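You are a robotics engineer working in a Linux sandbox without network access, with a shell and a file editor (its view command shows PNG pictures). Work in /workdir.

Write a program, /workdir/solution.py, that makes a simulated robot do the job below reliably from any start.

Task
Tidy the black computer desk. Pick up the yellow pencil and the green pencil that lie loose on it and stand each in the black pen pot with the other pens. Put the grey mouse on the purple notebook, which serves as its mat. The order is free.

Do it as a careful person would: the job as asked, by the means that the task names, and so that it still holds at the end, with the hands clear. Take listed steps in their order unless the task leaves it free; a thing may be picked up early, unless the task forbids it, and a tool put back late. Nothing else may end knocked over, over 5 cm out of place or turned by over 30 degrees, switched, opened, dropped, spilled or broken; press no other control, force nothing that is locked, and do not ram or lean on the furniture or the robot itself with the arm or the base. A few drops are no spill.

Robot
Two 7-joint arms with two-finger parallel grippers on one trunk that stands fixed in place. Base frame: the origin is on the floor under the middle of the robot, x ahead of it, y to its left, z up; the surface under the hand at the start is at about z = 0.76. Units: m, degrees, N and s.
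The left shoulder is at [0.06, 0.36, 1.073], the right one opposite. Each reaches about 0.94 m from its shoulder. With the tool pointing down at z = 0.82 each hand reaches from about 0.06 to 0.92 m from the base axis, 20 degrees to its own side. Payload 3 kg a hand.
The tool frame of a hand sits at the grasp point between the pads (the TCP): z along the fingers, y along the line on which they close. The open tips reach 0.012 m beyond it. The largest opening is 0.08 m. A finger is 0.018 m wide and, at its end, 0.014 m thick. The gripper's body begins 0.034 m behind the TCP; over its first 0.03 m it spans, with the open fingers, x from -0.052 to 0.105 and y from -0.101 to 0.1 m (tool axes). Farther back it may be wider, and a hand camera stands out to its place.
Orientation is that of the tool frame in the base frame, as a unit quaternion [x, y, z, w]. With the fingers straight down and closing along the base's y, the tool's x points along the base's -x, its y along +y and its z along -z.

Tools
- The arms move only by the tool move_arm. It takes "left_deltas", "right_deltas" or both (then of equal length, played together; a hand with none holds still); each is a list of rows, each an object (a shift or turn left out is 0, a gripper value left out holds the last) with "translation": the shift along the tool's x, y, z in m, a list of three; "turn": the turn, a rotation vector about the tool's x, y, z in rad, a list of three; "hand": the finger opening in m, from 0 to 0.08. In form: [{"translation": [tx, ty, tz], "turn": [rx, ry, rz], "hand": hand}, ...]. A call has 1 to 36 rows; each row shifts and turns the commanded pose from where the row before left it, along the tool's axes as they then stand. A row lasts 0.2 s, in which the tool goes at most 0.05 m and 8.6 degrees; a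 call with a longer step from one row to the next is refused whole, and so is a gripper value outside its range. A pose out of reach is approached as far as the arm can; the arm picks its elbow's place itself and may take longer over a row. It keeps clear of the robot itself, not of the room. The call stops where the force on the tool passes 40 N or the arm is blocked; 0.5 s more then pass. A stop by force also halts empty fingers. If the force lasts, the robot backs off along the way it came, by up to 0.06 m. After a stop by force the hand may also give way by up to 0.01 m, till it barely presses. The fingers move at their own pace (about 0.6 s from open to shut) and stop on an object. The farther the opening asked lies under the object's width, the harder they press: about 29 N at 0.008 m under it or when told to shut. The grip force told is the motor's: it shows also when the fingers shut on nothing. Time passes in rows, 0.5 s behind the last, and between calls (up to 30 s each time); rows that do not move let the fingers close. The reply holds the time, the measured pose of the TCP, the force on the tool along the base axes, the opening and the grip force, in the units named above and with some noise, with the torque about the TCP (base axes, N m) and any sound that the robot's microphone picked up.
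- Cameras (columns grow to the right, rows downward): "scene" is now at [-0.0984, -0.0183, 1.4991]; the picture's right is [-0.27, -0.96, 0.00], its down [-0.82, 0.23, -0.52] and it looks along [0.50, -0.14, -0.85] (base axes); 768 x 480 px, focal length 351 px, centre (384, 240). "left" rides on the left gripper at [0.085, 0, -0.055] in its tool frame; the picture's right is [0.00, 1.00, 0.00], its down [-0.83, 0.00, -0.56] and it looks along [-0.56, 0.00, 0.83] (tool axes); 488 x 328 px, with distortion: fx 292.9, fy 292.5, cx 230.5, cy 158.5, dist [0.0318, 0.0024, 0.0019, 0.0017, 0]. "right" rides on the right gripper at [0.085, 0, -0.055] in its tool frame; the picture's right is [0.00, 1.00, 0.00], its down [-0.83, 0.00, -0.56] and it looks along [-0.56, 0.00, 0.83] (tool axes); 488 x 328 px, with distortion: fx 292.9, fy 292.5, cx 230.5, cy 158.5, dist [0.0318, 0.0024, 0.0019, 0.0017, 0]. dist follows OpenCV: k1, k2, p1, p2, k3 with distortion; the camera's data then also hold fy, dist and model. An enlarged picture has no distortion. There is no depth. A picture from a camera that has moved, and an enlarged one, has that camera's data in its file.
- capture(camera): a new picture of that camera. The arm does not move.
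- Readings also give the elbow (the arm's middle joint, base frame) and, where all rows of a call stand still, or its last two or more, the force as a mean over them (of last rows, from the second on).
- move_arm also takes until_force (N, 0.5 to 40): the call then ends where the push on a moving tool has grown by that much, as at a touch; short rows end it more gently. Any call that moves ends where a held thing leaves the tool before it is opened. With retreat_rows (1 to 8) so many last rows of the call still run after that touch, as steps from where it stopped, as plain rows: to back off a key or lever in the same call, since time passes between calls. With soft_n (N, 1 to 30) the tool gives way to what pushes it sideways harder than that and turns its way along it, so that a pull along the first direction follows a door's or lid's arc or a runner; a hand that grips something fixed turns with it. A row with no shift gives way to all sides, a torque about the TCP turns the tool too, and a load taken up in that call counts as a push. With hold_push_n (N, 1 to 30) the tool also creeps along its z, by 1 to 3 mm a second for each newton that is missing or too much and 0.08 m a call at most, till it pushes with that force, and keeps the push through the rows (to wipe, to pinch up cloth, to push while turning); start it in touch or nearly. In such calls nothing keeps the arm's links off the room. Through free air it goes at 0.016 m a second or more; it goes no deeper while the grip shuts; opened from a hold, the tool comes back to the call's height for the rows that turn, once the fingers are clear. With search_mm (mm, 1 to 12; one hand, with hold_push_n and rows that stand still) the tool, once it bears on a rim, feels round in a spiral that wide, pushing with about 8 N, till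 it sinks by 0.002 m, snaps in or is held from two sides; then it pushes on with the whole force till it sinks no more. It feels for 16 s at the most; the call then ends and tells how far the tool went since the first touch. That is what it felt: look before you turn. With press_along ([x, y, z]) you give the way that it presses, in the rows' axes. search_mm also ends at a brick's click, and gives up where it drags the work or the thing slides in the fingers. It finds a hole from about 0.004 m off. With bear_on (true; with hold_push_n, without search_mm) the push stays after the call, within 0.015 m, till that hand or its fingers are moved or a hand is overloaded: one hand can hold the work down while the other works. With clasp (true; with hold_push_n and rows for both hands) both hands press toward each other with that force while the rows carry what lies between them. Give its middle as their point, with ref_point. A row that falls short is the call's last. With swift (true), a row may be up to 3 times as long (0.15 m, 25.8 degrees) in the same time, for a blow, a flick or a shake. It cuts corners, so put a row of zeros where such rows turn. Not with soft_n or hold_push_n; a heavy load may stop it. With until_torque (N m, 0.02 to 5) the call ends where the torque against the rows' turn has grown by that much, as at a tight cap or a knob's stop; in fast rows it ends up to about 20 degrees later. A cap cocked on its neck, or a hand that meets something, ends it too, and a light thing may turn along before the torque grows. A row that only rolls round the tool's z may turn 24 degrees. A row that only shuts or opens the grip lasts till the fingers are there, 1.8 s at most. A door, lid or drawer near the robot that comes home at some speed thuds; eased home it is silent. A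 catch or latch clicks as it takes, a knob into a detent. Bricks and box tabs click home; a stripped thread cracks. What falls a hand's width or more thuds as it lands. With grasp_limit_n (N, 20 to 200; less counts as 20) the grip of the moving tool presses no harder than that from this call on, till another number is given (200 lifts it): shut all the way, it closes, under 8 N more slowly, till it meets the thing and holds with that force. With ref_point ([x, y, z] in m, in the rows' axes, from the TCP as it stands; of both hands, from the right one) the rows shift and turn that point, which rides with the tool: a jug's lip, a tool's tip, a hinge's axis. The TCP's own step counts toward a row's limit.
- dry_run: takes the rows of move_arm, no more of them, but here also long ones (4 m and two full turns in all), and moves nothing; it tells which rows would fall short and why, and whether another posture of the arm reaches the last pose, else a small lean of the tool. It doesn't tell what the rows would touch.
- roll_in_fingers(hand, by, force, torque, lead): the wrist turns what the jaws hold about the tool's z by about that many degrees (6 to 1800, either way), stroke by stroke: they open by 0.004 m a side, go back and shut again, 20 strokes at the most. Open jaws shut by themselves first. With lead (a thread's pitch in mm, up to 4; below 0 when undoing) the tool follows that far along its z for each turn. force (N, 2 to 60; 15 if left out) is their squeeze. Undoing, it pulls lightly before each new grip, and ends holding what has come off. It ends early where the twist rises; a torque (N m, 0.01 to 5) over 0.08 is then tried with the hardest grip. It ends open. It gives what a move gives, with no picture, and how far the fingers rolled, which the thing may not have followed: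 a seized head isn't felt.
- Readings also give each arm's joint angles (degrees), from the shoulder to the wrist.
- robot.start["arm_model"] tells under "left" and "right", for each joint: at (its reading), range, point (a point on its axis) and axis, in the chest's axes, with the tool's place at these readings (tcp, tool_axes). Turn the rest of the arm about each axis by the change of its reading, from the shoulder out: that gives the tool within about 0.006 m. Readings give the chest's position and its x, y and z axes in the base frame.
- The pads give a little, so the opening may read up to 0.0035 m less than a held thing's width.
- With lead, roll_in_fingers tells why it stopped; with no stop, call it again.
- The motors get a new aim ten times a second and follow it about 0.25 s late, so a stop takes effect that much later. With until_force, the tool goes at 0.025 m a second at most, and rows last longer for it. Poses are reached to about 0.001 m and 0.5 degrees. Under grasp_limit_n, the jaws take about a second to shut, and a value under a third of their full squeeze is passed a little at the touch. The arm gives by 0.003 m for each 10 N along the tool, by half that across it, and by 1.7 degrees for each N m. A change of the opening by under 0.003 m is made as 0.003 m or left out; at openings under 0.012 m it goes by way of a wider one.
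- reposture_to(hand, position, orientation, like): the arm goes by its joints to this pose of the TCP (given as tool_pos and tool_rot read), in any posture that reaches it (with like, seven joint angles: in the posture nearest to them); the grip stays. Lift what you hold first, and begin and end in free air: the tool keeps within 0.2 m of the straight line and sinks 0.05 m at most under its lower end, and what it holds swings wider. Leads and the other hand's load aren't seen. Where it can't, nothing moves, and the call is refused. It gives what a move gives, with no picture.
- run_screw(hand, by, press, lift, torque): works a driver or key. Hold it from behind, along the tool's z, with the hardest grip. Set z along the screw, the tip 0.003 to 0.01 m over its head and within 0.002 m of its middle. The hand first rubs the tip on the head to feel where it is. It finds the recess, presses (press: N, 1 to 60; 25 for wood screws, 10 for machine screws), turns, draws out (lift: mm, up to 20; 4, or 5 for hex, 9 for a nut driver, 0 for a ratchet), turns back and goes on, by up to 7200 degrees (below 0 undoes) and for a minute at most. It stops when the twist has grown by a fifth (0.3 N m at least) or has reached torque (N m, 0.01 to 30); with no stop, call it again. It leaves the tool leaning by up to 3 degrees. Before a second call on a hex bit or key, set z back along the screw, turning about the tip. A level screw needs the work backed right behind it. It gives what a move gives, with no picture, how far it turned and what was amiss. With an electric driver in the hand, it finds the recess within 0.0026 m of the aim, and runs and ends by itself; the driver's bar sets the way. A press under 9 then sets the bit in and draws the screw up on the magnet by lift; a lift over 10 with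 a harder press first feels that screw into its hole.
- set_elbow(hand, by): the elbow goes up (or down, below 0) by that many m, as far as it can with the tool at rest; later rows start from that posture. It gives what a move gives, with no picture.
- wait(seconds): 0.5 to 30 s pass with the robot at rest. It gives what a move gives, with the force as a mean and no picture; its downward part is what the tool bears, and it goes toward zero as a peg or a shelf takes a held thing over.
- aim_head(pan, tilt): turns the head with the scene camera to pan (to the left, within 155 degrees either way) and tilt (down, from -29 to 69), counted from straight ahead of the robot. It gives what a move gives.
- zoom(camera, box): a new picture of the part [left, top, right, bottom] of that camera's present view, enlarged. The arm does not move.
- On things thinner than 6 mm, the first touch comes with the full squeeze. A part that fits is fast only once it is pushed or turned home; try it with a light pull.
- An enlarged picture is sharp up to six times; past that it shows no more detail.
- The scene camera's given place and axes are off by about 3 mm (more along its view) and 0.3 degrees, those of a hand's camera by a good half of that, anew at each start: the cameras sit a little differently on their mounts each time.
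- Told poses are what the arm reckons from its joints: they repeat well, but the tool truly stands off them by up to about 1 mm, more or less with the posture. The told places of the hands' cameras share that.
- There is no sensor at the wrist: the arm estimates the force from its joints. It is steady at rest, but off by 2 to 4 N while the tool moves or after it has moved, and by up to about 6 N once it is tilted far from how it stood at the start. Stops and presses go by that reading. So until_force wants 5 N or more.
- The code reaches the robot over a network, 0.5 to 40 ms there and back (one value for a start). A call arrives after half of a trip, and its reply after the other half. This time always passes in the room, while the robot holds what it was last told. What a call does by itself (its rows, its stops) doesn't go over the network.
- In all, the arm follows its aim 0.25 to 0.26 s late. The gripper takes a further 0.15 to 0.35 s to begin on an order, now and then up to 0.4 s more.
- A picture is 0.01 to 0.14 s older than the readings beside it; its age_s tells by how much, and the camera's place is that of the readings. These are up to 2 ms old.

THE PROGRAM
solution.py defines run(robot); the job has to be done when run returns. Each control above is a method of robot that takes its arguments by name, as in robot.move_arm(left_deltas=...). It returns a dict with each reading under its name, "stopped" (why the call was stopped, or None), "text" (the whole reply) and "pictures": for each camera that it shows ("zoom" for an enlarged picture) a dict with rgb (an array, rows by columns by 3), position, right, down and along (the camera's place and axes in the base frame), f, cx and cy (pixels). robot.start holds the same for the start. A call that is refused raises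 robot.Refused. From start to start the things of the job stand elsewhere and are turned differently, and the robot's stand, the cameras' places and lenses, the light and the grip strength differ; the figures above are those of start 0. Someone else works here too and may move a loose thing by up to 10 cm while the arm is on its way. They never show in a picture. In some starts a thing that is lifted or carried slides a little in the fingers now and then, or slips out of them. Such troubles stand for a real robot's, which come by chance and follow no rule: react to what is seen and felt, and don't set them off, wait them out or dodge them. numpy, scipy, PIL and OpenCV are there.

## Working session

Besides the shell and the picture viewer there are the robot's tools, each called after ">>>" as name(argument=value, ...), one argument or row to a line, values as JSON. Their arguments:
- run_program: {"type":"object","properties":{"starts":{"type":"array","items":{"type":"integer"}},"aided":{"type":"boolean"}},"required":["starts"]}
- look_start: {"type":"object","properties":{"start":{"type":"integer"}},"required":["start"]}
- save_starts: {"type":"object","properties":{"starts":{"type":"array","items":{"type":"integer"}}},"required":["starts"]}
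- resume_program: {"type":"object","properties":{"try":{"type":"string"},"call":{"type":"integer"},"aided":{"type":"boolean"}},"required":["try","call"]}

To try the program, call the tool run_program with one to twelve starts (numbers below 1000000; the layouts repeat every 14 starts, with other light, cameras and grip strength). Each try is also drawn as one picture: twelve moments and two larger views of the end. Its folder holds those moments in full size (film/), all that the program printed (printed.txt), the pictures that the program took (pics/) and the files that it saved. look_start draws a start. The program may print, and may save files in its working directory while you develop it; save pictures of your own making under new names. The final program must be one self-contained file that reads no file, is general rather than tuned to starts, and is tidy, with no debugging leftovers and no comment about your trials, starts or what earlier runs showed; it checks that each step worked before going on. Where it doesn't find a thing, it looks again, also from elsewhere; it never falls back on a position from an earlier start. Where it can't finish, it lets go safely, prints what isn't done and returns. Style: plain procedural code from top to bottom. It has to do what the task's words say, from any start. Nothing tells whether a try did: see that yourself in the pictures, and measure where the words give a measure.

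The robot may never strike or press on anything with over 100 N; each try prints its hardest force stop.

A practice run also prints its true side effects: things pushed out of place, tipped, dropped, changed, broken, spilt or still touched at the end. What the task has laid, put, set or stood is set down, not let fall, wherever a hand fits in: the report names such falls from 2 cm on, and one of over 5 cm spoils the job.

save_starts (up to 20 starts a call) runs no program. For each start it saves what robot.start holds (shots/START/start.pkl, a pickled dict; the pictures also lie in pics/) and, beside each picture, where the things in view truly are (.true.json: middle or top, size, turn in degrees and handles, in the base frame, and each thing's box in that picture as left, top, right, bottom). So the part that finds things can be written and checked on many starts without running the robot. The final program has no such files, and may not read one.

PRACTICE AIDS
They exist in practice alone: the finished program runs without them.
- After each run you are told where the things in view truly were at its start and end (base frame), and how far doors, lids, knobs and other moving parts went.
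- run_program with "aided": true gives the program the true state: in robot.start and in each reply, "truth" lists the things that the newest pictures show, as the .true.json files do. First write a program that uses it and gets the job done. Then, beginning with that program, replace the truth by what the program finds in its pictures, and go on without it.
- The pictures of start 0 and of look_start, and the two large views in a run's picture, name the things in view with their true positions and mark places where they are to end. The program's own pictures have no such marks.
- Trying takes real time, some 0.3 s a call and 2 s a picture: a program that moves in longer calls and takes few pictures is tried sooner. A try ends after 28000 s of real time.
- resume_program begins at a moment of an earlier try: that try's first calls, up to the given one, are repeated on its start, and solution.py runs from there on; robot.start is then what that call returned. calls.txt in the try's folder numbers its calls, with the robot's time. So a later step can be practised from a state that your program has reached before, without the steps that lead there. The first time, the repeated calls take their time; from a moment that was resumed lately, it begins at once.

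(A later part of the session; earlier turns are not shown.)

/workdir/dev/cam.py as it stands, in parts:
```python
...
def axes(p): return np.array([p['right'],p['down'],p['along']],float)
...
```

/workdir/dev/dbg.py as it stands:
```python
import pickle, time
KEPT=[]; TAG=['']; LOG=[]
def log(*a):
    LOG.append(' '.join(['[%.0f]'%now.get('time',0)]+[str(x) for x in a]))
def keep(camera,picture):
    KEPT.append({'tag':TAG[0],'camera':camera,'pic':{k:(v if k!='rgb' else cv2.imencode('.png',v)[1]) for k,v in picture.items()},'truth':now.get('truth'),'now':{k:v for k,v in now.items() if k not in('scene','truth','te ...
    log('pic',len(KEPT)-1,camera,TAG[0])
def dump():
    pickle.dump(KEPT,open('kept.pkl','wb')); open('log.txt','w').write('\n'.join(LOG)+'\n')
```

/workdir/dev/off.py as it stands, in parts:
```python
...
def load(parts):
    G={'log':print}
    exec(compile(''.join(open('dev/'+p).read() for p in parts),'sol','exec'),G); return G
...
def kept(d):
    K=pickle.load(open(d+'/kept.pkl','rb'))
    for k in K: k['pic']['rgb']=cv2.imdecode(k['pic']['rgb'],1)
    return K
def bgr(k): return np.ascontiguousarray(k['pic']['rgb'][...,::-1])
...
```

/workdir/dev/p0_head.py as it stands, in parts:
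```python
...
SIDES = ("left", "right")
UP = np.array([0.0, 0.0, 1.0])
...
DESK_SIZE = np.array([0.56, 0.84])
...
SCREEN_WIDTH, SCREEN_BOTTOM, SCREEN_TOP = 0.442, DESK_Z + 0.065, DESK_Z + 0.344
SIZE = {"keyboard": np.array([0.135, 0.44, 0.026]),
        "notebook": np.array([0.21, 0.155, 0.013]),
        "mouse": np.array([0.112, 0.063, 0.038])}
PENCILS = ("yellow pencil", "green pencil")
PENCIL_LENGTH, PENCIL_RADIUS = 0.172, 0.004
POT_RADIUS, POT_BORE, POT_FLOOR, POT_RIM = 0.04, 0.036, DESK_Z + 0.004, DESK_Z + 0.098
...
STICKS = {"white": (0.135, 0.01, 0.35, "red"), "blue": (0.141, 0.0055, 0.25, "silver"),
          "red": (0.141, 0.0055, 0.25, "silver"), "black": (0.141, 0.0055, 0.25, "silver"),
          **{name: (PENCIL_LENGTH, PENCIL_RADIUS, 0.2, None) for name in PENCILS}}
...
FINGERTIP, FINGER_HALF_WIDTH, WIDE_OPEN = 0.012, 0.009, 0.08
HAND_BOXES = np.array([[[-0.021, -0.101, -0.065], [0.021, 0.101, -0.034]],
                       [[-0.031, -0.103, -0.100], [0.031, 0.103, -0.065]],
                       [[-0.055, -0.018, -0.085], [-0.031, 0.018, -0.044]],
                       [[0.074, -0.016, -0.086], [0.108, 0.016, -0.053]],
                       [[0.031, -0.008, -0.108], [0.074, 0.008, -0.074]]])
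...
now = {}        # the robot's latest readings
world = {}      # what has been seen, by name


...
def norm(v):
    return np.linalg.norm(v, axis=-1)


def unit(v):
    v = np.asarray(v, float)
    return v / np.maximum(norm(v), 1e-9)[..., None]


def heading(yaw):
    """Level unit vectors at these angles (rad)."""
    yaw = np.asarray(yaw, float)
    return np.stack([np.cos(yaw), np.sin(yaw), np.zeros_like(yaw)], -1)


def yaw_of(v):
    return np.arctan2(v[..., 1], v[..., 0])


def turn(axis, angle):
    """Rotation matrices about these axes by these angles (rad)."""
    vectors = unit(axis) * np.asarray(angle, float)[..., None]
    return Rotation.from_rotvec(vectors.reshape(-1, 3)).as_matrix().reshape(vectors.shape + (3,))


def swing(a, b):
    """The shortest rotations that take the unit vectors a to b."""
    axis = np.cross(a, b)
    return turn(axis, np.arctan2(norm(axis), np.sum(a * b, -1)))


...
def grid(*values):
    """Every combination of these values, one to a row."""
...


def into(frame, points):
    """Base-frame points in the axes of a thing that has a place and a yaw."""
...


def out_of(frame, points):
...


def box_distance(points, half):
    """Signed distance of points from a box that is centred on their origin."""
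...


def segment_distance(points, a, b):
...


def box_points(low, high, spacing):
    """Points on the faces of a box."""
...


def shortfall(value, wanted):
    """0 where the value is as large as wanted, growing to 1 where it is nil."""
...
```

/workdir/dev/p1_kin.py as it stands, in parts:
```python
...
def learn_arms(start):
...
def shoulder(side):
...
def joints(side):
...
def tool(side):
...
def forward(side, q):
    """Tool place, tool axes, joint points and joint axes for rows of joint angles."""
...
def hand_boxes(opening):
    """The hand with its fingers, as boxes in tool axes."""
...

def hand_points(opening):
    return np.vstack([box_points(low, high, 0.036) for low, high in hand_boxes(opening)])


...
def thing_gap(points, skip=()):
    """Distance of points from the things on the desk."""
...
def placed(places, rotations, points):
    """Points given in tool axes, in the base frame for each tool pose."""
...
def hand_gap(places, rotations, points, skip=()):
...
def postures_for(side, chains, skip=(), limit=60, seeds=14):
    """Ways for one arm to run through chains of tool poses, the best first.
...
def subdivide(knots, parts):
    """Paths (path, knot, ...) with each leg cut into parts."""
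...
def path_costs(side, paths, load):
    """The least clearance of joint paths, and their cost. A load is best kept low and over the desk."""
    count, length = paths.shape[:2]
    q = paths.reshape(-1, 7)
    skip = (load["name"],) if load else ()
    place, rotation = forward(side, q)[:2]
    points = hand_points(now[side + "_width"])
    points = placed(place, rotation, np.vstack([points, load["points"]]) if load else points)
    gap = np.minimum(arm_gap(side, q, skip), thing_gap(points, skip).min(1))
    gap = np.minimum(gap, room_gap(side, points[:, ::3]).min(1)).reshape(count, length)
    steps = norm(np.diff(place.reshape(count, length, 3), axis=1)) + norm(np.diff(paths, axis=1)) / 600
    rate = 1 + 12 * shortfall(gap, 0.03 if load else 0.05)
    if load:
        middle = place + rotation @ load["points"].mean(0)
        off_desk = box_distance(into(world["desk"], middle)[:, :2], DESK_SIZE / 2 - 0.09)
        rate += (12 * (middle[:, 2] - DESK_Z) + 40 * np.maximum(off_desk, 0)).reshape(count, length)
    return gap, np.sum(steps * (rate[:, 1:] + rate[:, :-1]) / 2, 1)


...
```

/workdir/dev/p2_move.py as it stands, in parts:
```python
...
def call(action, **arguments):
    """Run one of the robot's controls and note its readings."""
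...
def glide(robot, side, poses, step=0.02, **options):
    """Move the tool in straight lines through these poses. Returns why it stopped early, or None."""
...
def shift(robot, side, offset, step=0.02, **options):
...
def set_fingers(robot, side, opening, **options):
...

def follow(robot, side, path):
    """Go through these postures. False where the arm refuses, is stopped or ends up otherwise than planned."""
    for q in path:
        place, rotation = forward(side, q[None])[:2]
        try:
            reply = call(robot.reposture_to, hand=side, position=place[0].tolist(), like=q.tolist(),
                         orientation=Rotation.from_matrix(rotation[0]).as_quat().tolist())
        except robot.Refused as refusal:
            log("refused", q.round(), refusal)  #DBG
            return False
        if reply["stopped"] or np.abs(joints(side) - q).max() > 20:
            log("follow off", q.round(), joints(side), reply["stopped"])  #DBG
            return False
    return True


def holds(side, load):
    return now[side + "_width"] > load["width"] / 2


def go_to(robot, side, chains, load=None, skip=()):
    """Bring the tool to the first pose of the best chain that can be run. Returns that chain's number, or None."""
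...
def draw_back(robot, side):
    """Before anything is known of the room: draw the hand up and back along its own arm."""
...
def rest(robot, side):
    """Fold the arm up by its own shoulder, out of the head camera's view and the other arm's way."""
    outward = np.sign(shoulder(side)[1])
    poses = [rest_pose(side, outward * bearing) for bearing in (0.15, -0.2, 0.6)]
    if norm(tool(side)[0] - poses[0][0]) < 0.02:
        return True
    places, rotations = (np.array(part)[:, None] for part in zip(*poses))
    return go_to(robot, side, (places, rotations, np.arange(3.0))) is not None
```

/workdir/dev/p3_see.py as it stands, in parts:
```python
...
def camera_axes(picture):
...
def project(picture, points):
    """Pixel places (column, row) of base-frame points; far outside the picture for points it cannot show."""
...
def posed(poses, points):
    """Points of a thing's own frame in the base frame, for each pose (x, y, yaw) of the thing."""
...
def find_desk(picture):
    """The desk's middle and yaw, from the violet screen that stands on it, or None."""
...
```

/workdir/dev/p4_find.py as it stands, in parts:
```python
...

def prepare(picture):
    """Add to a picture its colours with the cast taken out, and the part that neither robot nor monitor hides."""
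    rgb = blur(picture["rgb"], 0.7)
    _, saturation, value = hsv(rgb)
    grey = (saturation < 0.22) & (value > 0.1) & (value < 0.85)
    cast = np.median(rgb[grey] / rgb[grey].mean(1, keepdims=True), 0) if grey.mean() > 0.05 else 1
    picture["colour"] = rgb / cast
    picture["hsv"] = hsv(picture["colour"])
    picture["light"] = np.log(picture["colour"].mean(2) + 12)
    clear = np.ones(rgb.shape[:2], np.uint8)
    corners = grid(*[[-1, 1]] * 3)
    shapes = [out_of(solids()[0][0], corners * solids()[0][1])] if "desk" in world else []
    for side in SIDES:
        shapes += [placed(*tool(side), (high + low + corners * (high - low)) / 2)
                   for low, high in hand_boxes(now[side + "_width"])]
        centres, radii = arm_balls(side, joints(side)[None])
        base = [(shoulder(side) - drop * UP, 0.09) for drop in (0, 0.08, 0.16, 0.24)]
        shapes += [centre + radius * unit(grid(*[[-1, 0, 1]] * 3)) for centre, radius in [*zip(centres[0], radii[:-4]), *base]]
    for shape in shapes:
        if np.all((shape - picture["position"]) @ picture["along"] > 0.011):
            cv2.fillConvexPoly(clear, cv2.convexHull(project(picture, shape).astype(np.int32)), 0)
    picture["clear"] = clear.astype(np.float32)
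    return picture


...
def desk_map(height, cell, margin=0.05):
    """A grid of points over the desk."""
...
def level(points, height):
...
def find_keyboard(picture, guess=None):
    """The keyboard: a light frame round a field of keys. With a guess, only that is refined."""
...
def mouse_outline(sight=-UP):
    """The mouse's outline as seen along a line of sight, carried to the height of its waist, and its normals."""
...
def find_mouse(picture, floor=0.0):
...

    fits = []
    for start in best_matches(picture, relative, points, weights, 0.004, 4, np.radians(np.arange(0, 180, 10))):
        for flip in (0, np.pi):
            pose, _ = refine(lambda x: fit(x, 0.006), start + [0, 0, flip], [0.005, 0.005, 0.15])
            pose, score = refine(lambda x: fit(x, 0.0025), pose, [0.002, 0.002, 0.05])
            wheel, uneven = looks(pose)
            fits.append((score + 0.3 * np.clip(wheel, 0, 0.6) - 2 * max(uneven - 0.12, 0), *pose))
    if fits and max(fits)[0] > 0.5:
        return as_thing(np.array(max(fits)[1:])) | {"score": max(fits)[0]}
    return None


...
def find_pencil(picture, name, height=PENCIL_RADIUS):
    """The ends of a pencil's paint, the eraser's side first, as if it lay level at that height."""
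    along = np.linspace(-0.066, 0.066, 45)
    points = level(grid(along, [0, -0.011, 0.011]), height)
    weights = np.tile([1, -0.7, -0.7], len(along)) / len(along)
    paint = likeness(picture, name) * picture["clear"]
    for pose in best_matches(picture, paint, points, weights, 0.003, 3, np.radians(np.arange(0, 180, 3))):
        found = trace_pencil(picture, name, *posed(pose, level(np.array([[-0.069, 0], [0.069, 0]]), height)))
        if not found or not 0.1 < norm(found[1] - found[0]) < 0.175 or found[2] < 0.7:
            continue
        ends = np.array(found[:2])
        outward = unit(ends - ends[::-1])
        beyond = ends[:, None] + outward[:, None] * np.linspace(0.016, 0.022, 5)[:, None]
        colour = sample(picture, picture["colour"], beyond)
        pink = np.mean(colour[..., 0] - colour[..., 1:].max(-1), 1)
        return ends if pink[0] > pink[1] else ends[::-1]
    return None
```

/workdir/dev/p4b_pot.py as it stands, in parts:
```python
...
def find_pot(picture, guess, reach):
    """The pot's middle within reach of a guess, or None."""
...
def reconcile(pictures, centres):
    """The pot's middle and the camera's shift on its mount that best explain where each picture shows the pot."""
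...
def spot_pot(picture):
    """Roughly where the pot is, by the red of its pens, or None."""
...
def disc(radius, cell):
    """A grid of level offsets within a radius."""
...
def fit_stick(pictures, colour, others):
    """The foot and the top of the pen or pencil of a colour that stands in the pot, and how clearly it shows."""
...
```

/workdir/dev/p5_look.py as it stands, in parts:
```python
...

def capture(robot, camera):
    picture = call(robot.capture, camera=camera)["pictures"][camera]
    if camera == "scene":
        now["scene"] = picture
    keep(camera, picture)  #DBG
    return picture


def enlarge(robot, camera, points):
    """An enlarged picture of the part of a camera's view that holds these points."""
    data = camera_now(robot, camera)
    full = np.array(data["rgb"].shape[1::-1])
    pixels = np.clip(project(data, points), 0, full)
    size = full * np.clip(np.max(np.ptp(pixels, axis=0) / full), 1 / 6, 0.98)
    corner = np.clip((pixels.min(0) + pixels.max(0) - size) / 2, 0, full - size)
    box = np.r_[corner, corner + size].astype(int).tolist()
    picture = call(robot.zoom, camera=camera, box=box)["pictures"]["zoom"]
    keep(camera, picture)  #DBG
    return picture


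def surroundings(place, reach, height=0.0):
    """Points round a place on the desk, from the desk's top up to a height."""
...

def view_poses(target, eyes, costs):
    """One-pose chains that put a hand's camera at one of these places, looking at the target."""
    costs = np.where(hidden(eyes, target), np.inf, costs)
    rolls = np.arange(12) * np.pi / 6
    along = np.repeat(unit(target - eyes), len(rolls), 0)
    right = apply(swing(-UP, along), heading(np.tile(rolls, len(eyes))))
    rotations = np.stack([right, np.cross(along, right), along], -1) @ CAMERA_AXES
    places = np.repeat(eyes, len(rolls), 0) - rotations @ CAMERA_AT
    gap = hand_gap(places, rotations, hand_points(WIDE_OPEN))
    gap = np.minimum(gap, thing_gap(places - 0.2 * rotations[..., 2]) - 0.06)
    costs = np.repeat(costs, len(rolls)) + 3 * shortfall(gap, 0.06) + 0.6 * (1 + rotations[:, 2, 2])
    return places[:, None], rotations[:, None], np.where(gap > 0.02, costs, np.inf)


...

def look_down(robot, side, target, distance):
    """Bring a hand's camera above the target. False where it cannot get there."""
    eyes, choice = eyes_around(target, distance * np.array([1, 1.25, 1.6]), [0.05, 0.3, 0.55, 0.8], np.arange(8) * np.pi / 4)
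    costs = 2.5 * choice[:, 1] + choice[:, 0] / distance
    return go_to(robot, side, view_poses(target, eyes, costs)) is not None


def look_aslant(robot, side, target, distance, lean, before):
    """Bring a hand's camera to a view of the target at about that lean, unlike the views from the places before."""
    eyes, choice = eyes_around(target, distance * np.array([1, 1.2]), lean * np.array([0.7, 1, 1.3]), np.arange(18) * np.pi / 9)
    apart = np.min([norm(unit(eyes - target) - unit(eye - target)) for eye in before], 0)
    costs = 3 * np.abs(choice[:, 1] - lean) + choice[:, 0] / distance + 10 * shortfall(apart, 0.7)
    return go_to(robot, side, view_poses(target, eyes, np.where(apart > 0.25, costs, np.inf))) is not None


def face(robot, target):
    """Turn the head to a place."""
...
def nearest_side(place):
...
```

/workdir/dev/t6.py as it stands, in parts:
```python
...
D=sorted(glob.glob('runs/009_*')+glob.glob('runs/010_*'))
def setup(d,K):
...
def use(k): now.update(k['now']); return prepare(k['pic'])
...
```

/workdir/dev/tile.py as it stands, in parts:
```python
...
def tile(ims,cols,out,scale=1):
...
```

```bash
cd /workdir; cat > dev/build.sh <<'E'
#!/bin/bash
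# build.sh [final] : assemble solution.py
cd /workdir/dev
if [ "$1" = final ]; then
  cat p0_head.py p1_kin.py p2_move.py p3_see.py p4_find.py p4b_pot.py p5_look.py p6_survey.py p7_pencil.py p8_mouse.py p9_run.py | grep -v '#DBG' > ../solution.py
else
  cat p0_head.py dbg.py p1_kin.py p2_move.py p3_see.py p4_find.py p4b_pot.py p5_look.py p6_survey.py p7_pencil.py p8_mouse.py p9_run.py ${1:-dbg_run.py} > ../solution.py
fi
python3 -m py_compile ../solution.py && wc -l ../solution.py
E
chmod +x dev/build.sh
python3 - <<'E'
s=open('/workdir/dev/p2_move.py').read()
s=s.replace('''        if reply["stopped"] or np.abs(joints(side) - q).max() > 20:
''','''        elbows = forward(side, np.array([q, joints(side)]))[2][:, 3]
        if reply["stopped"] or norm(elbows[0] - elbows[1]) > 0.06 or np.abs(joints(side) - q)[3:].max() > 25:
''')
s=s.replace('''def follow(robot, side, path):
    """Go through these postures. False where the arm refuses, is stopped or ends up otherwise than planned."""
    for q in path:
''','''def follow(robot, side, path, load=None):
    """Go through these postures. False where the arm refuses, is stopped, loses its load or ends up otherwise."""
    for q in path:
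''')
s=s.replace('''            return False
    return True


def holds(side, load):
    return now[side + "_width"] > load["width"] / 2
''','''            return False
        if load and not holds(side, load):
            log("lost", load["name"], tool(side)[0].round(3))  #DBG
            return False
    return True


def holds(side, load):
    return now[side + "_width"] > 0.4 * load["width"]
''')
s=s.replace("follow(robot, side, path):\n            return chain","follow(robot, side, path, load):\n            return chain")
s+='''def touch_down(robot, side, place, rotation):
    """Go slowly to a pose, ending at a light touch. Returns by how much the tool fell short."""
    for force in (6, 9):
        stopped = glide(robot, side, [(place, rotation)], 0.002, until_force=force)
        log("touch", force, stopped and stopped[:40], (1000 * (tool(side)[0] - place)).round(1), now[side + "_force"])  #DBG
        if not stopped or norm(tool(side)[0] - place) < 0.006:
            break
    return norm(tool(side)[0] - place)


def stack(places, rotations, costs, offsets):
    """Chains that come to each pose by way of these offsets from it."""
    places = np.stack([places + offset for offset in offsets] + [places], 1)
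    return places, np.repeat(rotations[:, None], places.shape[1], 1), costs


'''
open('/workdir/dev/p2_move.py','w').write(s)

s=open('/workdir/dev/p5_look.py').read()
s=s.replace('''def capture(robot, camera):
    picture = call(robot.capture, camera=camera)["pictures"][camera]
    if camera == "scene":
        now["scene"] = picture
    keep(camera, picture)  #DBG
    return picture
''','''def corrected(picture, camera, load):
    """The picture, prepared, with its camera where it has been found to sit."""
    keep(camera, picture)  #DBG
    picture = dict(picture, position=picture["position"] + mounts.get(camera, np.zeros(3)) @ camera_axes(picture))
    return prepare(picture, load)


def capture(robot, camera, load=None):
    picture = call(robot.capture, camera=camera)["pictures"][camera]
    if camera == "scene":
        now["scene"] = picture
    return corrected(picture, camera, load)
''')
s=s.replace("def enlarge(robot, camera, points):","def enlarge(robot, camera, points, load=None):")
s=s.replace('''    picture = call(robot.zoom, camera=camera, box=box)["pictures"]["zoom"]
    keep(camera, picture)  #DBG
    return picture
''','''    return corrected(call(robot.zoom, camera=camera, box=box)["pictures"]["zoom"], camera, load)
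''')
s=s.replace("def view_poses(target, eyes, costs):","def view_poses(target, eyes, costs, load):")
s=s.replace("hand_points(WIDE_OPEN))\n    gap = np.minimum(gap, thing_gap(places - 0.2","hand_points(WIDE_OPEN, load), names(load))\n    gap = np.minimum(gap, thing_gap(places - 0.2")
s=s.replace("def look_down(robot, side, target, distance):","def look_down(robot, side, target, distance, load=None):")
s=s.replace("view_poses(target, eyes, costs)) is not None","view_poses(target, eyes, costs, load), load) is not None")
s=s.replace("distance, lean, before):","distance, lean, before, load=None):")
s=s.replace("np.where(apart > 0.25, costs, np.inf))) is not None","np.where(apart > 0.25, costs, np.inf), load), load) is not None")
open('/workdir/dev/p5_look.py','w').write(s)

s=open('/workdir/dev/p1_kin.py').read()
s=s.replace('''def hand_points(opening):
    return np.vstack([box_points(low, high, 0.036) for low, high in hand_boxes(opening)])
''','''def hand_points(opening, load=None):
    """Points on the hand and on what it holds."""
    return np.vstack([box_points(low, high, 0.036) for low, high in hand_boxes(opening)] + ([load["points"]] if load else []))


def names(load):
    return (load["name"],) if load else ()
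''')
s=s.replace('''    skip = (load["name"],) if load else ()
''','''    skip = names(load)
''').replace('''    points = hand_points(now[side + "_width"])
    points = placed(place, rotation, np.vstack([points, load["points"]]) if load else points)
''','''    points = placed(place, rotation, hand_points(now[side + "_width"], load))
''')
open('/workdir/dev/p1_kin.py','w').write(s)

s=open('/workdir/dev/p0_head.py').read()
s=s.replace('''world = {}      # what has been seen, by name
''','''mounts = {}     # how far each hand's camera sits from its told place, in its own axes
world = {}      # what has been seen, by name
''')
s=s.replace("PENCIL_LENGTH, PENCIL_RADIUS = 0.172, 0.004","PENCIL_LENGTH, PENCIL_RADIUS = 0.175, 0.004\nPAINT = np.array([0.024, 0.162])              # where a pencil's paint begins and ends, from the eraser")
open('/workdir/dev/p0_head.py','w').write(s)

s=open('/workdir/dev/p4_find.py').read()
s=s.replace("def prepare(picture):","def prepare(picture, load=None):")
s=s.replace('''    for shape in shapes:
''','''    if load:
        shapes.append(placed(*tool(load["side"]), load["points"]))
    for shape in shapes:
''')
open('/workdir/dev/p4_find.py','w').write(s)
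E
cat > dev/t10.py <<'E'
from t6 import *
ims=[]
for d in [D[3],D[5],D[6],D[11]]:
    K=kept(d); T=setup(d,K)
    for k in K:
        if k['tag']=='yellow pencil':
            p=use(k); im=bgr(k); t=[t for t in T if t['name']=='keyboard'][0]
            for z in (0,0.026):
                c=posed([*t['centre'][:2],np.radians(t['yaw']+90)],level(np.array([[-1,-1],[1,-1],[1,1],[-1,1]])*SIZE['keyboard'][:2]/2,z))
                pts=project(p,subdivide(np.vstack([c,c[:1]])[None],30)[0])
                for q in pts: cv2.circle(im,tuple(q.round().astype(int).tolist()),1,(0,0,255) if z else (0,255,0),-1)
            ims.append(im)
tile(ims,4,'v/kb.png')
E
python3 dev/t10.py
```

```text
(no output)
```

View /workdir/v/kb.png

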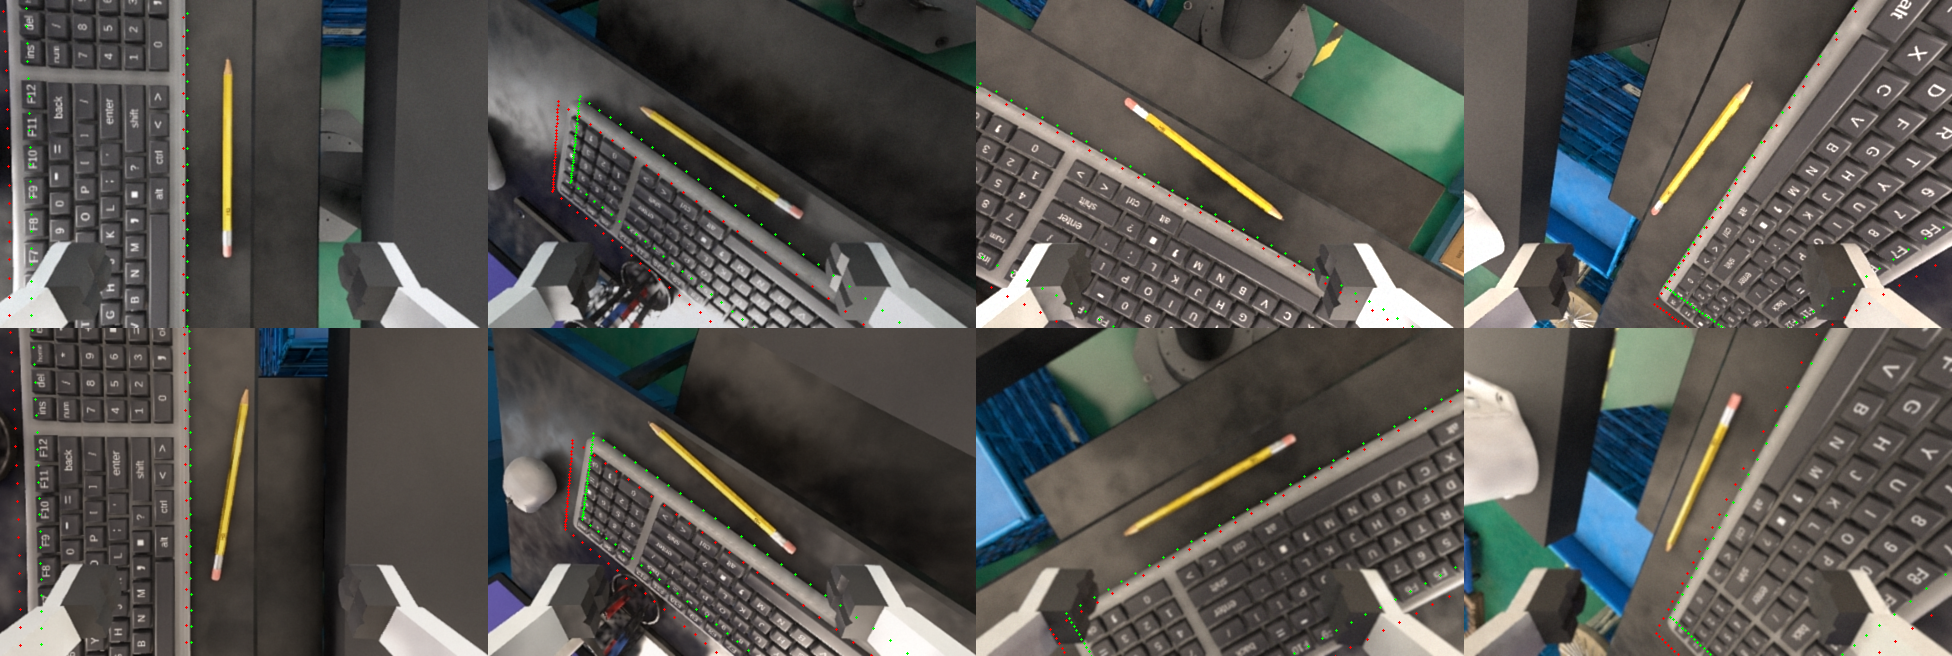

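```bash
cd /workdir; cat > dev/p6_survey.py <<'E'
# ---------------------------------------------------------------- the survey

def middle_of(name):
    return world[name]["ends"].mean(0) if name in PENCILS else world[name]["at"]


def on_desk(place, margin):
    return box_distance(into(world["desk"], place)[..., :2], DESK_SIZE / 2) < margin


def notice(picture, name):
    """Look for a thing in a picture and note where it is. Returns whether it was seen."""
    if name in PENCILS:
        ends = find_pencil(picture, name)
        found = None if ends is None else {"ends": ends}
    elif name == "pot":
        rough = spot_pot(picture)
        centre = None if rough is None else find_pot(picture, rough, 0.08)
        found = None if centre is None else {"at": centre}
    else:
        found = {"mouse": find_mouse, "notebook": find_notebook, "keyboard": find_keyboard}[name](picture)
    if found:
        world[name] = found
    seen(name, found)  #DBG
    return bool(found)


def search(robot, name, load=None):
    """Look all over the desk for a thing: with the head, then from above with the hands."""
    last = middle_of(name) if name in world else world["desk"]["at"]
    spots = out_of(world["desk"], grid([-0.1], [-0.28, 0, 0.28], [0]))
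    for spot in spots[np.argsort(norm(spots - last))]:
        for side in [load["side"]] if load else nearest_side(spot):
            if make_room(robot, side) and look_down(robot, side, spot, 0.42, load):
                if notice(capture(robot, side, load), name):
                    return True
                break
    return False


def find_the_desk(robot):
    for side in SIDES:
        draw_back(robot, side)
    desk = find_desk(capture(robot, "scene"))
    for pan in (0, -45, 45, -90, 90):
        if desk:
            break
        desk = find_desk(face(robot, 0.7 * heading(np.radians(pan)) + 0.9 * UP))
    if desk:
        world["desk"] = desk
    return bool(desk)


def survey(robot):
    """Find the desk and the things on it."""
    if not find_the_desk(robot):
        return False
    for side in SIDES:
        rest(robot, side)
    picture = face(robot, world["desk"]["at"])
    world["desk"] = find_desk(picture) or world["desk"]
    picture = prepare(picture)
    for name in SIZE:
        notice(picture, name)
    for y in (-0.2, 0.2):
        half = enlarge(robot, "scene", out_of(world["desk"], grid([-0.3, 0.3], [y - 0.25, y + 0.25], [0])))
        for name in ("pot", "mouse") + PENCILS:
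            if name not in world:
                notice(half, name)
    for name in ("pot", "keyboard", "notebook", "mouse") + PENCILS:
        if name not in world:
            search(robot, name)
    return True


def locate(robot, side, name, load=None):
    """Look closely at a thing where it was last seen, and farther round if it is not there."""
    for distance in (0.28, 0.42):
        if name in world and look_down(robot, side, middle_of(name), distance, load):
            if notice(capture(robot, side, load), name):
                return True
    return search(robot, name, load)


def study_pot(robot, side, load=None):
    """Look at the pot from several sides, and note where it is and how everything stands in it."""
    pictures, centres = [], []
    for _ in range(6):
        target = world["pot"]["at"] + 0.11 * UP
        if pictures:
            there = look_aslant(robot, side, target, 0.27, 0.55, [picture["position"] for picture in pictures], load)
        else:
            there = look_down(robot, side, target, 0.27, load)
        if not there:
            break
        picture = enlarge(robot, side, surroundings(world["pot"]["at"], 0.06, 0.19), load)
        centre = find_pot(picture, world["pot"]["at"], 0.03)
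        if centre is None or pictures and norm(centre - centres[0]) > 0.012:
            pictures, centres = [], []
            if not notice(capture(robot, side, load), "pot") and not search(robot, "pot", load):
                break
            continue
        world["pot"]["at"] = centre
        pictures.append(picture)
        centres.append(centre)
        if len(pictures) == 4:
            break
    if len(pictures) < 2:
        return False
    centre, error = reconcile(pictures, centres)
    if side not in mounts:
        mounts[side] = error
    world["pot"] = {"at": centre, "sticks": {}, "side": side}
    pictures = [dict(picture, position=picture["position"] + centre - own) for picture, own in zip(pictures, centres)]
    for colour in STICKS:
        if colour not in names(load):
            ends, score = fit_stick(pictures, colour, world["pot"]["sticks"])
            seen(colour, {"ends": ends, "score": score})  #DBG
            if score > 0.2:
                world["pot"]["sticks"][colour] = ends
                world.pop(colour, None)
    seen("pot", world["pot"]); log("mount", side, (error * 1000).round(1))  #DBG
    return True


E
cat > dev/p7_pencil.py <<'E'
# ---------------------------------------------------------------- the pencils

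PENCIL_OPENING = 0.018


def pencil_grasps(name):
    """Grasps near either end of a pencil, the fingers leaning along it, and the pencil's far end for each."""
    ends = world[name]["ends"]
    choice = grid([0, 1], [0, 0.012, 0.03], np.radians([30, 20, 40, 10]))
    end, tilt = choice[:, 0].astype(int), choice[:, 2:]
    along = unit(ends[1 - end] - ends[end])
    across = unit(np.cross(along, UP))
    above = np.cross(across, along)
    fingers = np.sin(tilt) * along - np.cos(tilt) * above
    rotations = np.stack([np.cross(across, fingers), across, fingers], -1)
    corner = ends[end] + (np.where(end, 0.018, 0.012) + choice[:, 1])[:, None] * along - (PENCIL_RADIUS - 0.001) * above
    places = corner - rotations @ np.array([-FINGER_HALF_WIDTH, 0, FINGERTIP])
    points = np.vstack([box_points(low, high, 0.009) for low, high in hand_boxes(PENCIL_OPENING)[len(HAND_BOXES):]])
    gap = hand_gap(places, rotations, np.vstack([points, hand_points(PENCIL_OPENING)]), (name,))
    costs = 1.5 * end + 80 * choice[:, 1] + 4 * np.abs(tilt[:, 0] - np.radians(30)) + 5 * shortfall(gap, 0.008)
    return stack(places, rotations, np.where(gap > 0, costs, np.inf), [0.15 * UP + 0.025 * along, 0.03 * UP])


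def pick_pencil(robot, side, name):
    """Pick a pencil up by one end. Returns the load, or None."""
    set_fingers(robot, side, PENCIL_OPENING)
    for _ in range(4):
        before = world[name]["ends"]
        grasp = go_to(robot, side, pencil_grasps(name), skip=(name,))
        if grasp is None:
            return None
        picture = capture(robot, side)
        if not notice(picture, name):
            if not locate(robot, side, name):
                return None
            continue
        if "keyboard" in world:
            world["keyboard"] = find_keyboard(picture, world["keyboard"]) or world["keyboard"]
            seen("keyboard", world["keyboard"])  #DBG
        places, rotations, costs = pencil_grasps(name)
        log("grasp", grasp, costs[grasp].round(2), costs.min().round(2))  #DBG
        if norm(world[name]["ends"] - before).max() < 0.015 and costs[grasp] < costs.min() + 3:
            break
    else:
        return None
    (_, hover, place), rotation = places[grasp], rotations[grasp, 0]
    glide(robot, side, [(hover, rotation)], 0.03)
    capture(robot, side)  #DBG
    glide(robot, side, [(place + 0.016 * UP, rotation)])
    touch_down(robot, side, place, rotation)
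    place, rotation = tool(side)
    set_fingers(robot, side, 0)
    log("shut", now[side + "_width"], now[side + "_grip_force"])  #DBG
    ends = (world[name]["ends"] - place) @ rotation * [1, 0, 1]
    load = pencil_load(side, name, ends[np.argsort(norm(ends))])
    shift(robot, side, 0.03 * UP, 0.01)
    capture(robot, side); inhand(load)  #DBG
    if not holds(side, load):
        set_fingers(robot, side, PENCIL_OPENING)
        return None
    return load


def pencil_load(side, name, ends):
    """A held pencil, by its near and far end in tool axes."""
    return {"name": name, "side": side, "width": 2 * PENCIL_RADIUS, "ends": ends, "points": np.linspace(*ends, 12)}


def free_lines():
    """Feet and directions of lines along which a pencil goes into the pot clear of the pens and then rests on the rim."""
    centre = world["pot"]["at"] * [1, 1, 0]
    feet, outward = disc(POT_BORE - 0.009, 0.003), heading(np.arange(48) * np.pi / 24)
    feet, outward = np.repeat(feet, len(outward), 0), np.tile(outward, (len(feet), 1))
    run = (POT_BORE - PENCIL_RADIUS) * outward - feet
    leaning, skew = np.sum(run * outward, 1), norm(np.cross(run, outward))
    steady = (leaning > 0.011) & (leaning < 0.045) & (skew < 0.5 * leaning)
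    feet, outward, run, leaning, skew = (part[steady] for part in (feet, outward, run, leaning, skew))
    feet = centre + feet + POT_FLOOR * UP
    resting, going = (unit(run - back * outward + (POT_RIM - POT_FLOOR) * UP) for back in (0, 0.004))
    reach = np.linspace(0, 0.19, 28)[:, None]
    points = np.concatenate([feet[:, None] + reach * direction[:, None] for direction in (going, resting)], 1)
    gap = np.min([segment_distance(points, *ends).min(1) - STICKS[colour][1]
                  for colour, ends in world["pot"]["sticks"].items()] + [np.full(len(feet), 0.03)], 0) - PENCIL_RADIUS
    costs = 8 * shortfall(gap, 0.014) + 25 * np.abs(leaning - 0.018) + skew / leaning
    best = []
    for line in np.argsort(costs)[:600]:
        if len(best) < 40 and all(norm(feet[line] - feet[other]) + 0.03 * norm(outward[line] - outward[other]) > 0.006 for other in best):
            best.append(line)
    return feet[best], going[best], costs[best], gap[best]


def insertions(load):
    """Chains that lower a held pencil into the pot, and the way up along the pencil for each."""
    feet, ups, costs, gaps = free_lines()
    near, far = load["ends"]
    rolls = np.arange(24) * np.pi / 12
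    feet, ups, costs, gaps = (np.repeat(part, len(rolls), 0) for part in (feet, ups, costs, gaps))
    rotations = turn(ups, np.resize(rolls, len(ups))) @ swing(unit(near - far), ups)
    places = feet - rotations @ far
    pot = world["pot"]
    around = np.vstack([pot["at"] * [1, 1, 0] + POT_RIM * UP + (POT_RADIUS - 0.003) * heading(np.arange(24) * np.pi / 12)]
                       + [np.linspace(ends.mean(0), ends[1], 9) for ends in pot["sticks"].values()])
    radii = np.r_[np.full(24, 0.003), np.repeat([STICKS[colour][1] for colour in pot["sticks"]], 9)]
    local = (around - places[:, None]) @ rotations
    close = np.min([(box_distance(local - (low + high) / 2, (high - low) / 2) - radii).min(1)
                    for low, high in hand_boxes(PENCIL_OPENING + 0.004)], 0)
    points = hand_points(PENCIL_OPENING)
    gap = np.min([hand_gap(places + rise * ups, rotations, points, ("pot", load["name"])) for rise in (0, 0.1, 0.19)], 0)
    costs = costs + 5 * shortfall(close, 0.012) + 3 * shortfall(gap, 0.03)
    DBGV.update(line_gap=gaps, close=close, gap=gap)  #DBG
    return stack(places, rotations, np.where((close > -0.002) & (gap > 0.008), costs, np.inf), [0.19 * ups, 0.1 * ups]), ups


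def stand_pencil(robot, load):
    """Lower a held pencil into the pot and let go of it there. Returns whether it was let go."""
    side = load["side"]
    chains, ups = insertions(load)
    way = go_to(robot, side, chains, load, names(load))
    if way is None:
        return False
    place, rotation, up = chains[0][way, -1], chains[1][way, -1], ups[way]
    log("insert", {k: round(v[way], 4) for k, v in DBGV.items()}, "lean", np.degrees(np.arccos(up[2])).round(1), "cost", chains[2][way].round(2), chains[2].min().round(2))  #DBG
    capture(robot, side); enlarge(robot, "scene", surroundings(world["pot"]["at"], 0.1, 0.35)); inhand(load)  #DBG
    stopped = glide(robot, side, [(place + 0.012 * up, rotation)], 0.005, until_force=7)
    log("lowered", stopped, now[side + "_force"])  #DBG
    touch_down(robot, side, place - 0.004 * up, rotation)
    enlarge(robot, "scene", surroundings(world["pot"]["at"], 0.1, 0.25)); inhand(load)  #DBG
    set_fingers(robot, side, PENCIL_OPENING + 0.004)
    shift(robot, side, 0.07 * up, 0.015)
    return True


def tidy_pencil(robot, name):
    if name not in world and not search(robot, name):
        return False
    for side in nearest_side(middle_of(name)):
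        if make_room(robot, side) and postures_for(side, pencil_grasps(name), (name,)):
            break
    else:
        return False
    if world["pot"].get("side") != side and not study_pot(robot, side):
        return False
    load = pick_pencil(robot, side, name)
    if not load:
        return False
    if not stand_pencil(robot, load):
        log("could not stand")  #DBG
        return False
    return study_pot(robot, side) and name in world["pot"]["sticks"]


E
cat > dev/p8_mouse.py <<'E'
# ---------------------------------------------------------------- the mouse

def mouse_grasps():
    """Grasps from above across the mouse's waist."""
    mouse = world["mouse"]
    choice = grid([0, np.pi], np.radians([0, -10, 10, -20, 20]))
    rotations = turn(UP, mouse["yaw"] + choice[:, 0]) @ turn([0, 1, 0], choice[:, 1]) @ np.diag([-1.0, 1.0, -1.0])
    places = np.tile(out_of(mouse, np.array([-0.012, 0, 0.018])), (len(choice), 1))
    gap = hand_gap(places, rotations, hand_points(WIDE_OPEN), ("mouse",))
    costs = 4 * np.abs(choice[:, 1]) + 5 * shortfall(gap, 0.015)
    camera_over = 0.2 * UP - 0.06 * rotations[..., 0] * [1, 1, 0]
    return stack(places, rotations, np.where(gap > 0, costs, np.inf), [camera_over, 0.06 * UP])


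def pick_mouse(robot, side):
    """Pick the mouse up. Returns the load, or None."""
    set_fingers(robot, side, WIDE_OPEN)
    for _ in range(4):
        before = world["mouse"]
        grasp = go_to(robot, side, mouse_grasps(), skip=("mouse",))
        if grasp is None:
            return None
        if not notice(capture(robot, side), "mouse"):
            if not locate(robot, side, "mouse"):
                return None
            continue
        places, rotations, costs = mouse_grasps()
        if norm(world["mouse"]["at"] - before["at"]) < 0.015 and np.cos(world["mouse"]["yaw"] - before["yaw"]) > 0.97 and np.isfinite(costs[grasp]):
            break
    else:
        return None
    (_, hover, place), rotation = places[grasp], rotations[grasp, 0]
    glide(robot, side, [(hover, rotation)], 0.03)
    notice(capture(robot, side), "mouse")  #DBG
    stopped = glide(robot, side, [(place, rotation)], 0.005, until_force=7)
    place, rotation = tool(side)
    set_fingers(robot, side, 0)
    log("shut", stopped, now[side + "_width"], now[side + "_grip_force"])  #DBG
    shell = out_of(world["mouse"], box_points(SIZE["mouse"] * [-0.5, -0.5, 0], SIZE["mouse"] * [0.5, 0.5, 1], 0.04))
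    load = {"name": "mouse", "side": side, "width": SIZE["mouse"][1], "points": (shell - place) @ rotation, "up": rotation[2],
            "foot": (world["mouse"]["at"] - place) @ rotation, "axes": rotation.T @ turn(UP, world["mouse"]["yaw"])}
    shift(robot, side, 0.025 * UP, 0.01)
    capture(robot, side); inhand(load)  #DBG
    if not holds(side, load):
        set_fingers(robot, side, WIDE_OPEN)
        return None
    return load


def placings(load, feet, yaws, costs, skip=()):
    """Chains that set a load down as it lay before, with its middle at these places."""
    rotations = turn(UP, yaws) @ load["axes"].T
    places = feet - rotations @ load["foot"]
    gap = hand_gap(places, rotations, hand_points(WIDE_OPEN, load), names(load) + skip)
    return stack(places, rotations, np.where(gap > 0.01, costs + 4 * shortfall(gap, 0.035), np.inf), [0.035 * UP])


def on_notebook(load):
    """Placings that leave the mouse wholly on the notebook, best in its middle."""
    notebook = world["notebook"]
    spots = grid(np.arange(-0.06, 0.061, 0.015), np.arange(-0.04, 0.041, 0.01), np.arange(24) * np.pi / 12)
    margin = -box_distance(posed(spots, level(mouse_outline()[0], 0))[..., :2], SIZE["notebook"][:2] / 2).max(1)
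    spots, margin = spots[margin > 0.008], margin[margin > 0.008]
    feet = out_of(notebook, np.c_[spots[:, :2], np.full(len(spots), SIZE["notebook"][2])])
    costs = 25 * norm(spots[:, :2]) + 3 * shortfall(margin, 0.035)
    return placings(load, feet, notebook["yaw"] + spots[:, 2], costs, ("notebook",))


def on_free_desk(load, side):
    """Placings on the bare desk, where that arm can take the load up again."""
    feet = desk_map(0, 0.025, -0.06).reshape(-1, 3)
    feet = feet[thing_gap(feet, names(load)) > 0.045]
    reach = norm((feet - shoulder(side))[:, :2])
    costs = 20 * np.maximum(reach - 0.62, 0) + 20 * np.maximum(0.35 - reach, 0) + 2 * norm(feet - tool(load["side"])[0])
    yaws = np.arange(12) * np.pi / 6
    feet, costs, yaws = np.repeat(feet, len(yaws), 0), np.repeat(costs, len(yaws)), np.tile(yaws, len(feet))
    ends = feet[:, None] + np.array([[-0.056], [0.056]]) * heading(yaws)[:, None]
    return placings(load, feet, yaws, np.where(on_desk(ends, -0.035).all(1), costs, np.inf))


def set_down(robot, load, chains, way):
    """Lower a load at the end of a chain till it stands, let go and lift the hand off."""
    side, place, rotation = load["side"], chains[0][way, -1], chains[1][way, -1]
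    glide(robot, side, [(place + 0.014 * UP, rotation)], 0.01)
    capture(robot, side); inhand(load)  #DBG
    touch_down(robot, side, place - 0.004 * UP, rotation)
    world["mouse"] = {"at": place + rotation @ load["foot"], "yaw": yaw_of(rotation @ load["axes"][:, 0])}
    set_fingers(robot, side, WIDE_OPEN)
    shift(robot, side, 0.07 * UP)


def tidy_mouse(robot):
    for name in ("mouse", "notebook"):
        if name not in world and not search(robot, name):
            return False
    taker = nearest_side(world["notebook"]["at"])[0]
    for _ in range(2):
        for side in sorted(SIDES, key=lambda side: side != taker):
            if postures_for(side, mouse_grasps(), ("mouse",)):
                break
        else:
            return False
        make_room(robot, side)
        if side == taker and not locate(robot, side, "notebook"):
            return False
        load = pick_mouse(robot, side)
        if not load:
            return False
        chains = on_notebook(load) if side == taker else on_free_desk(load, taker)
        way = go_to(robot, side, chains, load, ("mouse", "notebook"))
        if way is None:
            log("no way to set down")  #DBG
            return False
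        set_down(robot, load, chains, way)
        if side == taker:
            return locate(robot, side, "mouse")
        rest(robot, side)
    return False


E
cat > dev/p9_run.py <<'E'
# ---------------------------------------------------------------- the job

def run(robot):
    now.update({key: value for key, value in robot.start.items() if key != "pictures"})
    learn_arms(robot.start)
    if not survey(robot):
        print("Nothing is done: the desk was not found.")
        return
    left = []
    for name in PENCILS:
        if not any(tidy_pencil(robot, name) for _ in range(1)):
            left.append(name)
    if not tidy_mouse(robot):
        left.append("mouse")
    for side in SIDES:
        rest(robot, side)
    print("Not done: " + ", ".join(left) if left else "All done.")
E
cat > dev/dbg_run.py <<'E'
run_job=run
def run(robot):
    import traceback
    try: run_job(robot)
    except Exception: print(traceback.format_exc()[-900:]); log(traceback.format_exc())
    finally: dump()
E
cat >> dev/dbg.py <<'E'
DBGV={}; TRUE={}
def truths(n):
    for t in now.get('truth',[]): TRUE[t['name'],t.get('id',0) if t['name'] not in('pen','pencil') else tuple(t['box'] if 0 else [0])]=t
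    return [t for t in now.get('truth',[]) if t['name'] in n]
def seen(name,f):
    if not f: return log('seen',name,None)
    c=f['ends'].mean(0) if 'ends' in f else f['at']
    tn={'pot':('pen pot',),'mouse':('computer mouse',),'notebook':('notebook',),'keyboard':('keyboard',),'white':('marker pen',)}.get(name,('pencil',) if name in PENCILS else ('pen',))
    T=truths(tn); s=''
    if T:
        t=min(T,key=lambda t:norm(c-t['centre'])); y=f['yaw']-np.pi/2 if 'yaw' in f else yaw_of(f['ends'][1]-f['ends'][0]) if 'ends' in f else 0
        s='err %s yaw %.0f tilt %s'%(((c-t['centre'])*1000).round().astype(int)[:3 if 'ends' in f else 2],(np.degrees(y)-t['yaw']+180)%360-180,t.get('tilt'))
    log('seen',name,c.round(3),round(f.get('score',0),2),s)
def inhand(load):
    T=truths(('pencil',) if load['name'] in PENCILS else ('computer mouse',)); p,R=tool(load['side'])
    if not T: return log('inhand ?',now[load['side']+'_width'])
    t=min(T,key=lambda t:norm(p-t['centre'])); c=(np.array(t['centre'])-p)@R
    log('inhand',load['name'],'true',(c*1000).round(1),'model',(load['points'].mean(0)*1000).round(1),'w',now[load['side']+'_width'],'tilt',t.get('tilt'),'z',t.get('foot_top_z'))
E
python3 - <<'E'
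s=open('/workdir/dev/p2_move.py').read()
s=s.replace('''def touch_down(''','''def make_room(robot, side):
    return rest(robot, SIDES[side == "left"])


def touch_down(''')
s=s.replace('''    if norm(tool(side)[0] - poses[0][0]) < 0.02:''','''    if any(norm(tool(side)[0] - place) < 0.02 and np.allclose(tool(side)[1], rotation, atol=0.1) for place, rotation in poses):''')
open('/workdir/dev/p2_move.py','w').write(s)
s=open('/workdir/dev/p4_find.py').read()
s=s.replace('''"""The ends of a pencil's paint, the eraser's side first, as if it lay level at that height."""''','''"""A pencil's ends, the eraser first, as if it lay level at that height."""''')
s=s.replace('''        return ends if pink[0] > pink[1] else ends[::-1]
''','''        return ends.mean(0) + np.outer([0, PENCIL_LENGTH] - PAINT.mean(), outward[int(pink[0] > pink[1])])
''')
s=s.replace("if fits and max(fits)[0] > 0.5:","if fits and max(fits)[0] > 0.66:")
open('/workdir/dev/p4_find.py','w').write(s)
E
dev/build.sh
```

```text
1500 ../solution.py
```

>>> run_program(
  starts=[1],
  aided=true,
)

```text
start 1: the program ran to its end; ended at 320 s after 249 calls; force stops 0; side effects: none; picture: runs/011_start1/film.png
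truly, at the start (base frame, m): pencil middle [0.325, -0.084, 0.764], turned -90.0 degrees; pen pot middle [0.56, -0.094, 0.809], turned 180.0 degrees; pencil middle [0.365, 0.263, 0.764], turned 177.0 degrees; computer mouse middle [0.555, -0.41, 0.779], turned 115.0 degrees; notebook middle [0.699, 0.194, 0.766], turned -68.0 degrees; pen middle [0.573, -0.119, 0.835], turned 116.0 degrees; pen middle [0.532, -0.093, 0.835], turned 2.0 degrees; pen middle [0.545, -0.07, 0.835], turned -60.0 degrees; marker pen middle [0.577, -0.096, 0.831], turned -73.0 degrees; keyboard middle [0.43, -0.034, 0.773], turned -90.0 degrees
truly, at the end (base frame, m): pencil middle [0.543, -0.088, 0.836], turned -45.0 degrees; pen pot middle [0.561, -0.091, 0.809], turned 179.0 degrees; pencil middle [0.534, -0.134, 0.773], turned -64.0 degrees; computer mouse middle [0.707, 0.192, 0.792], turned -96.0 degrees; notebook middle [0.699, 0.194, 0.766], turned -68.0 degrees
Not done: green pencil
```

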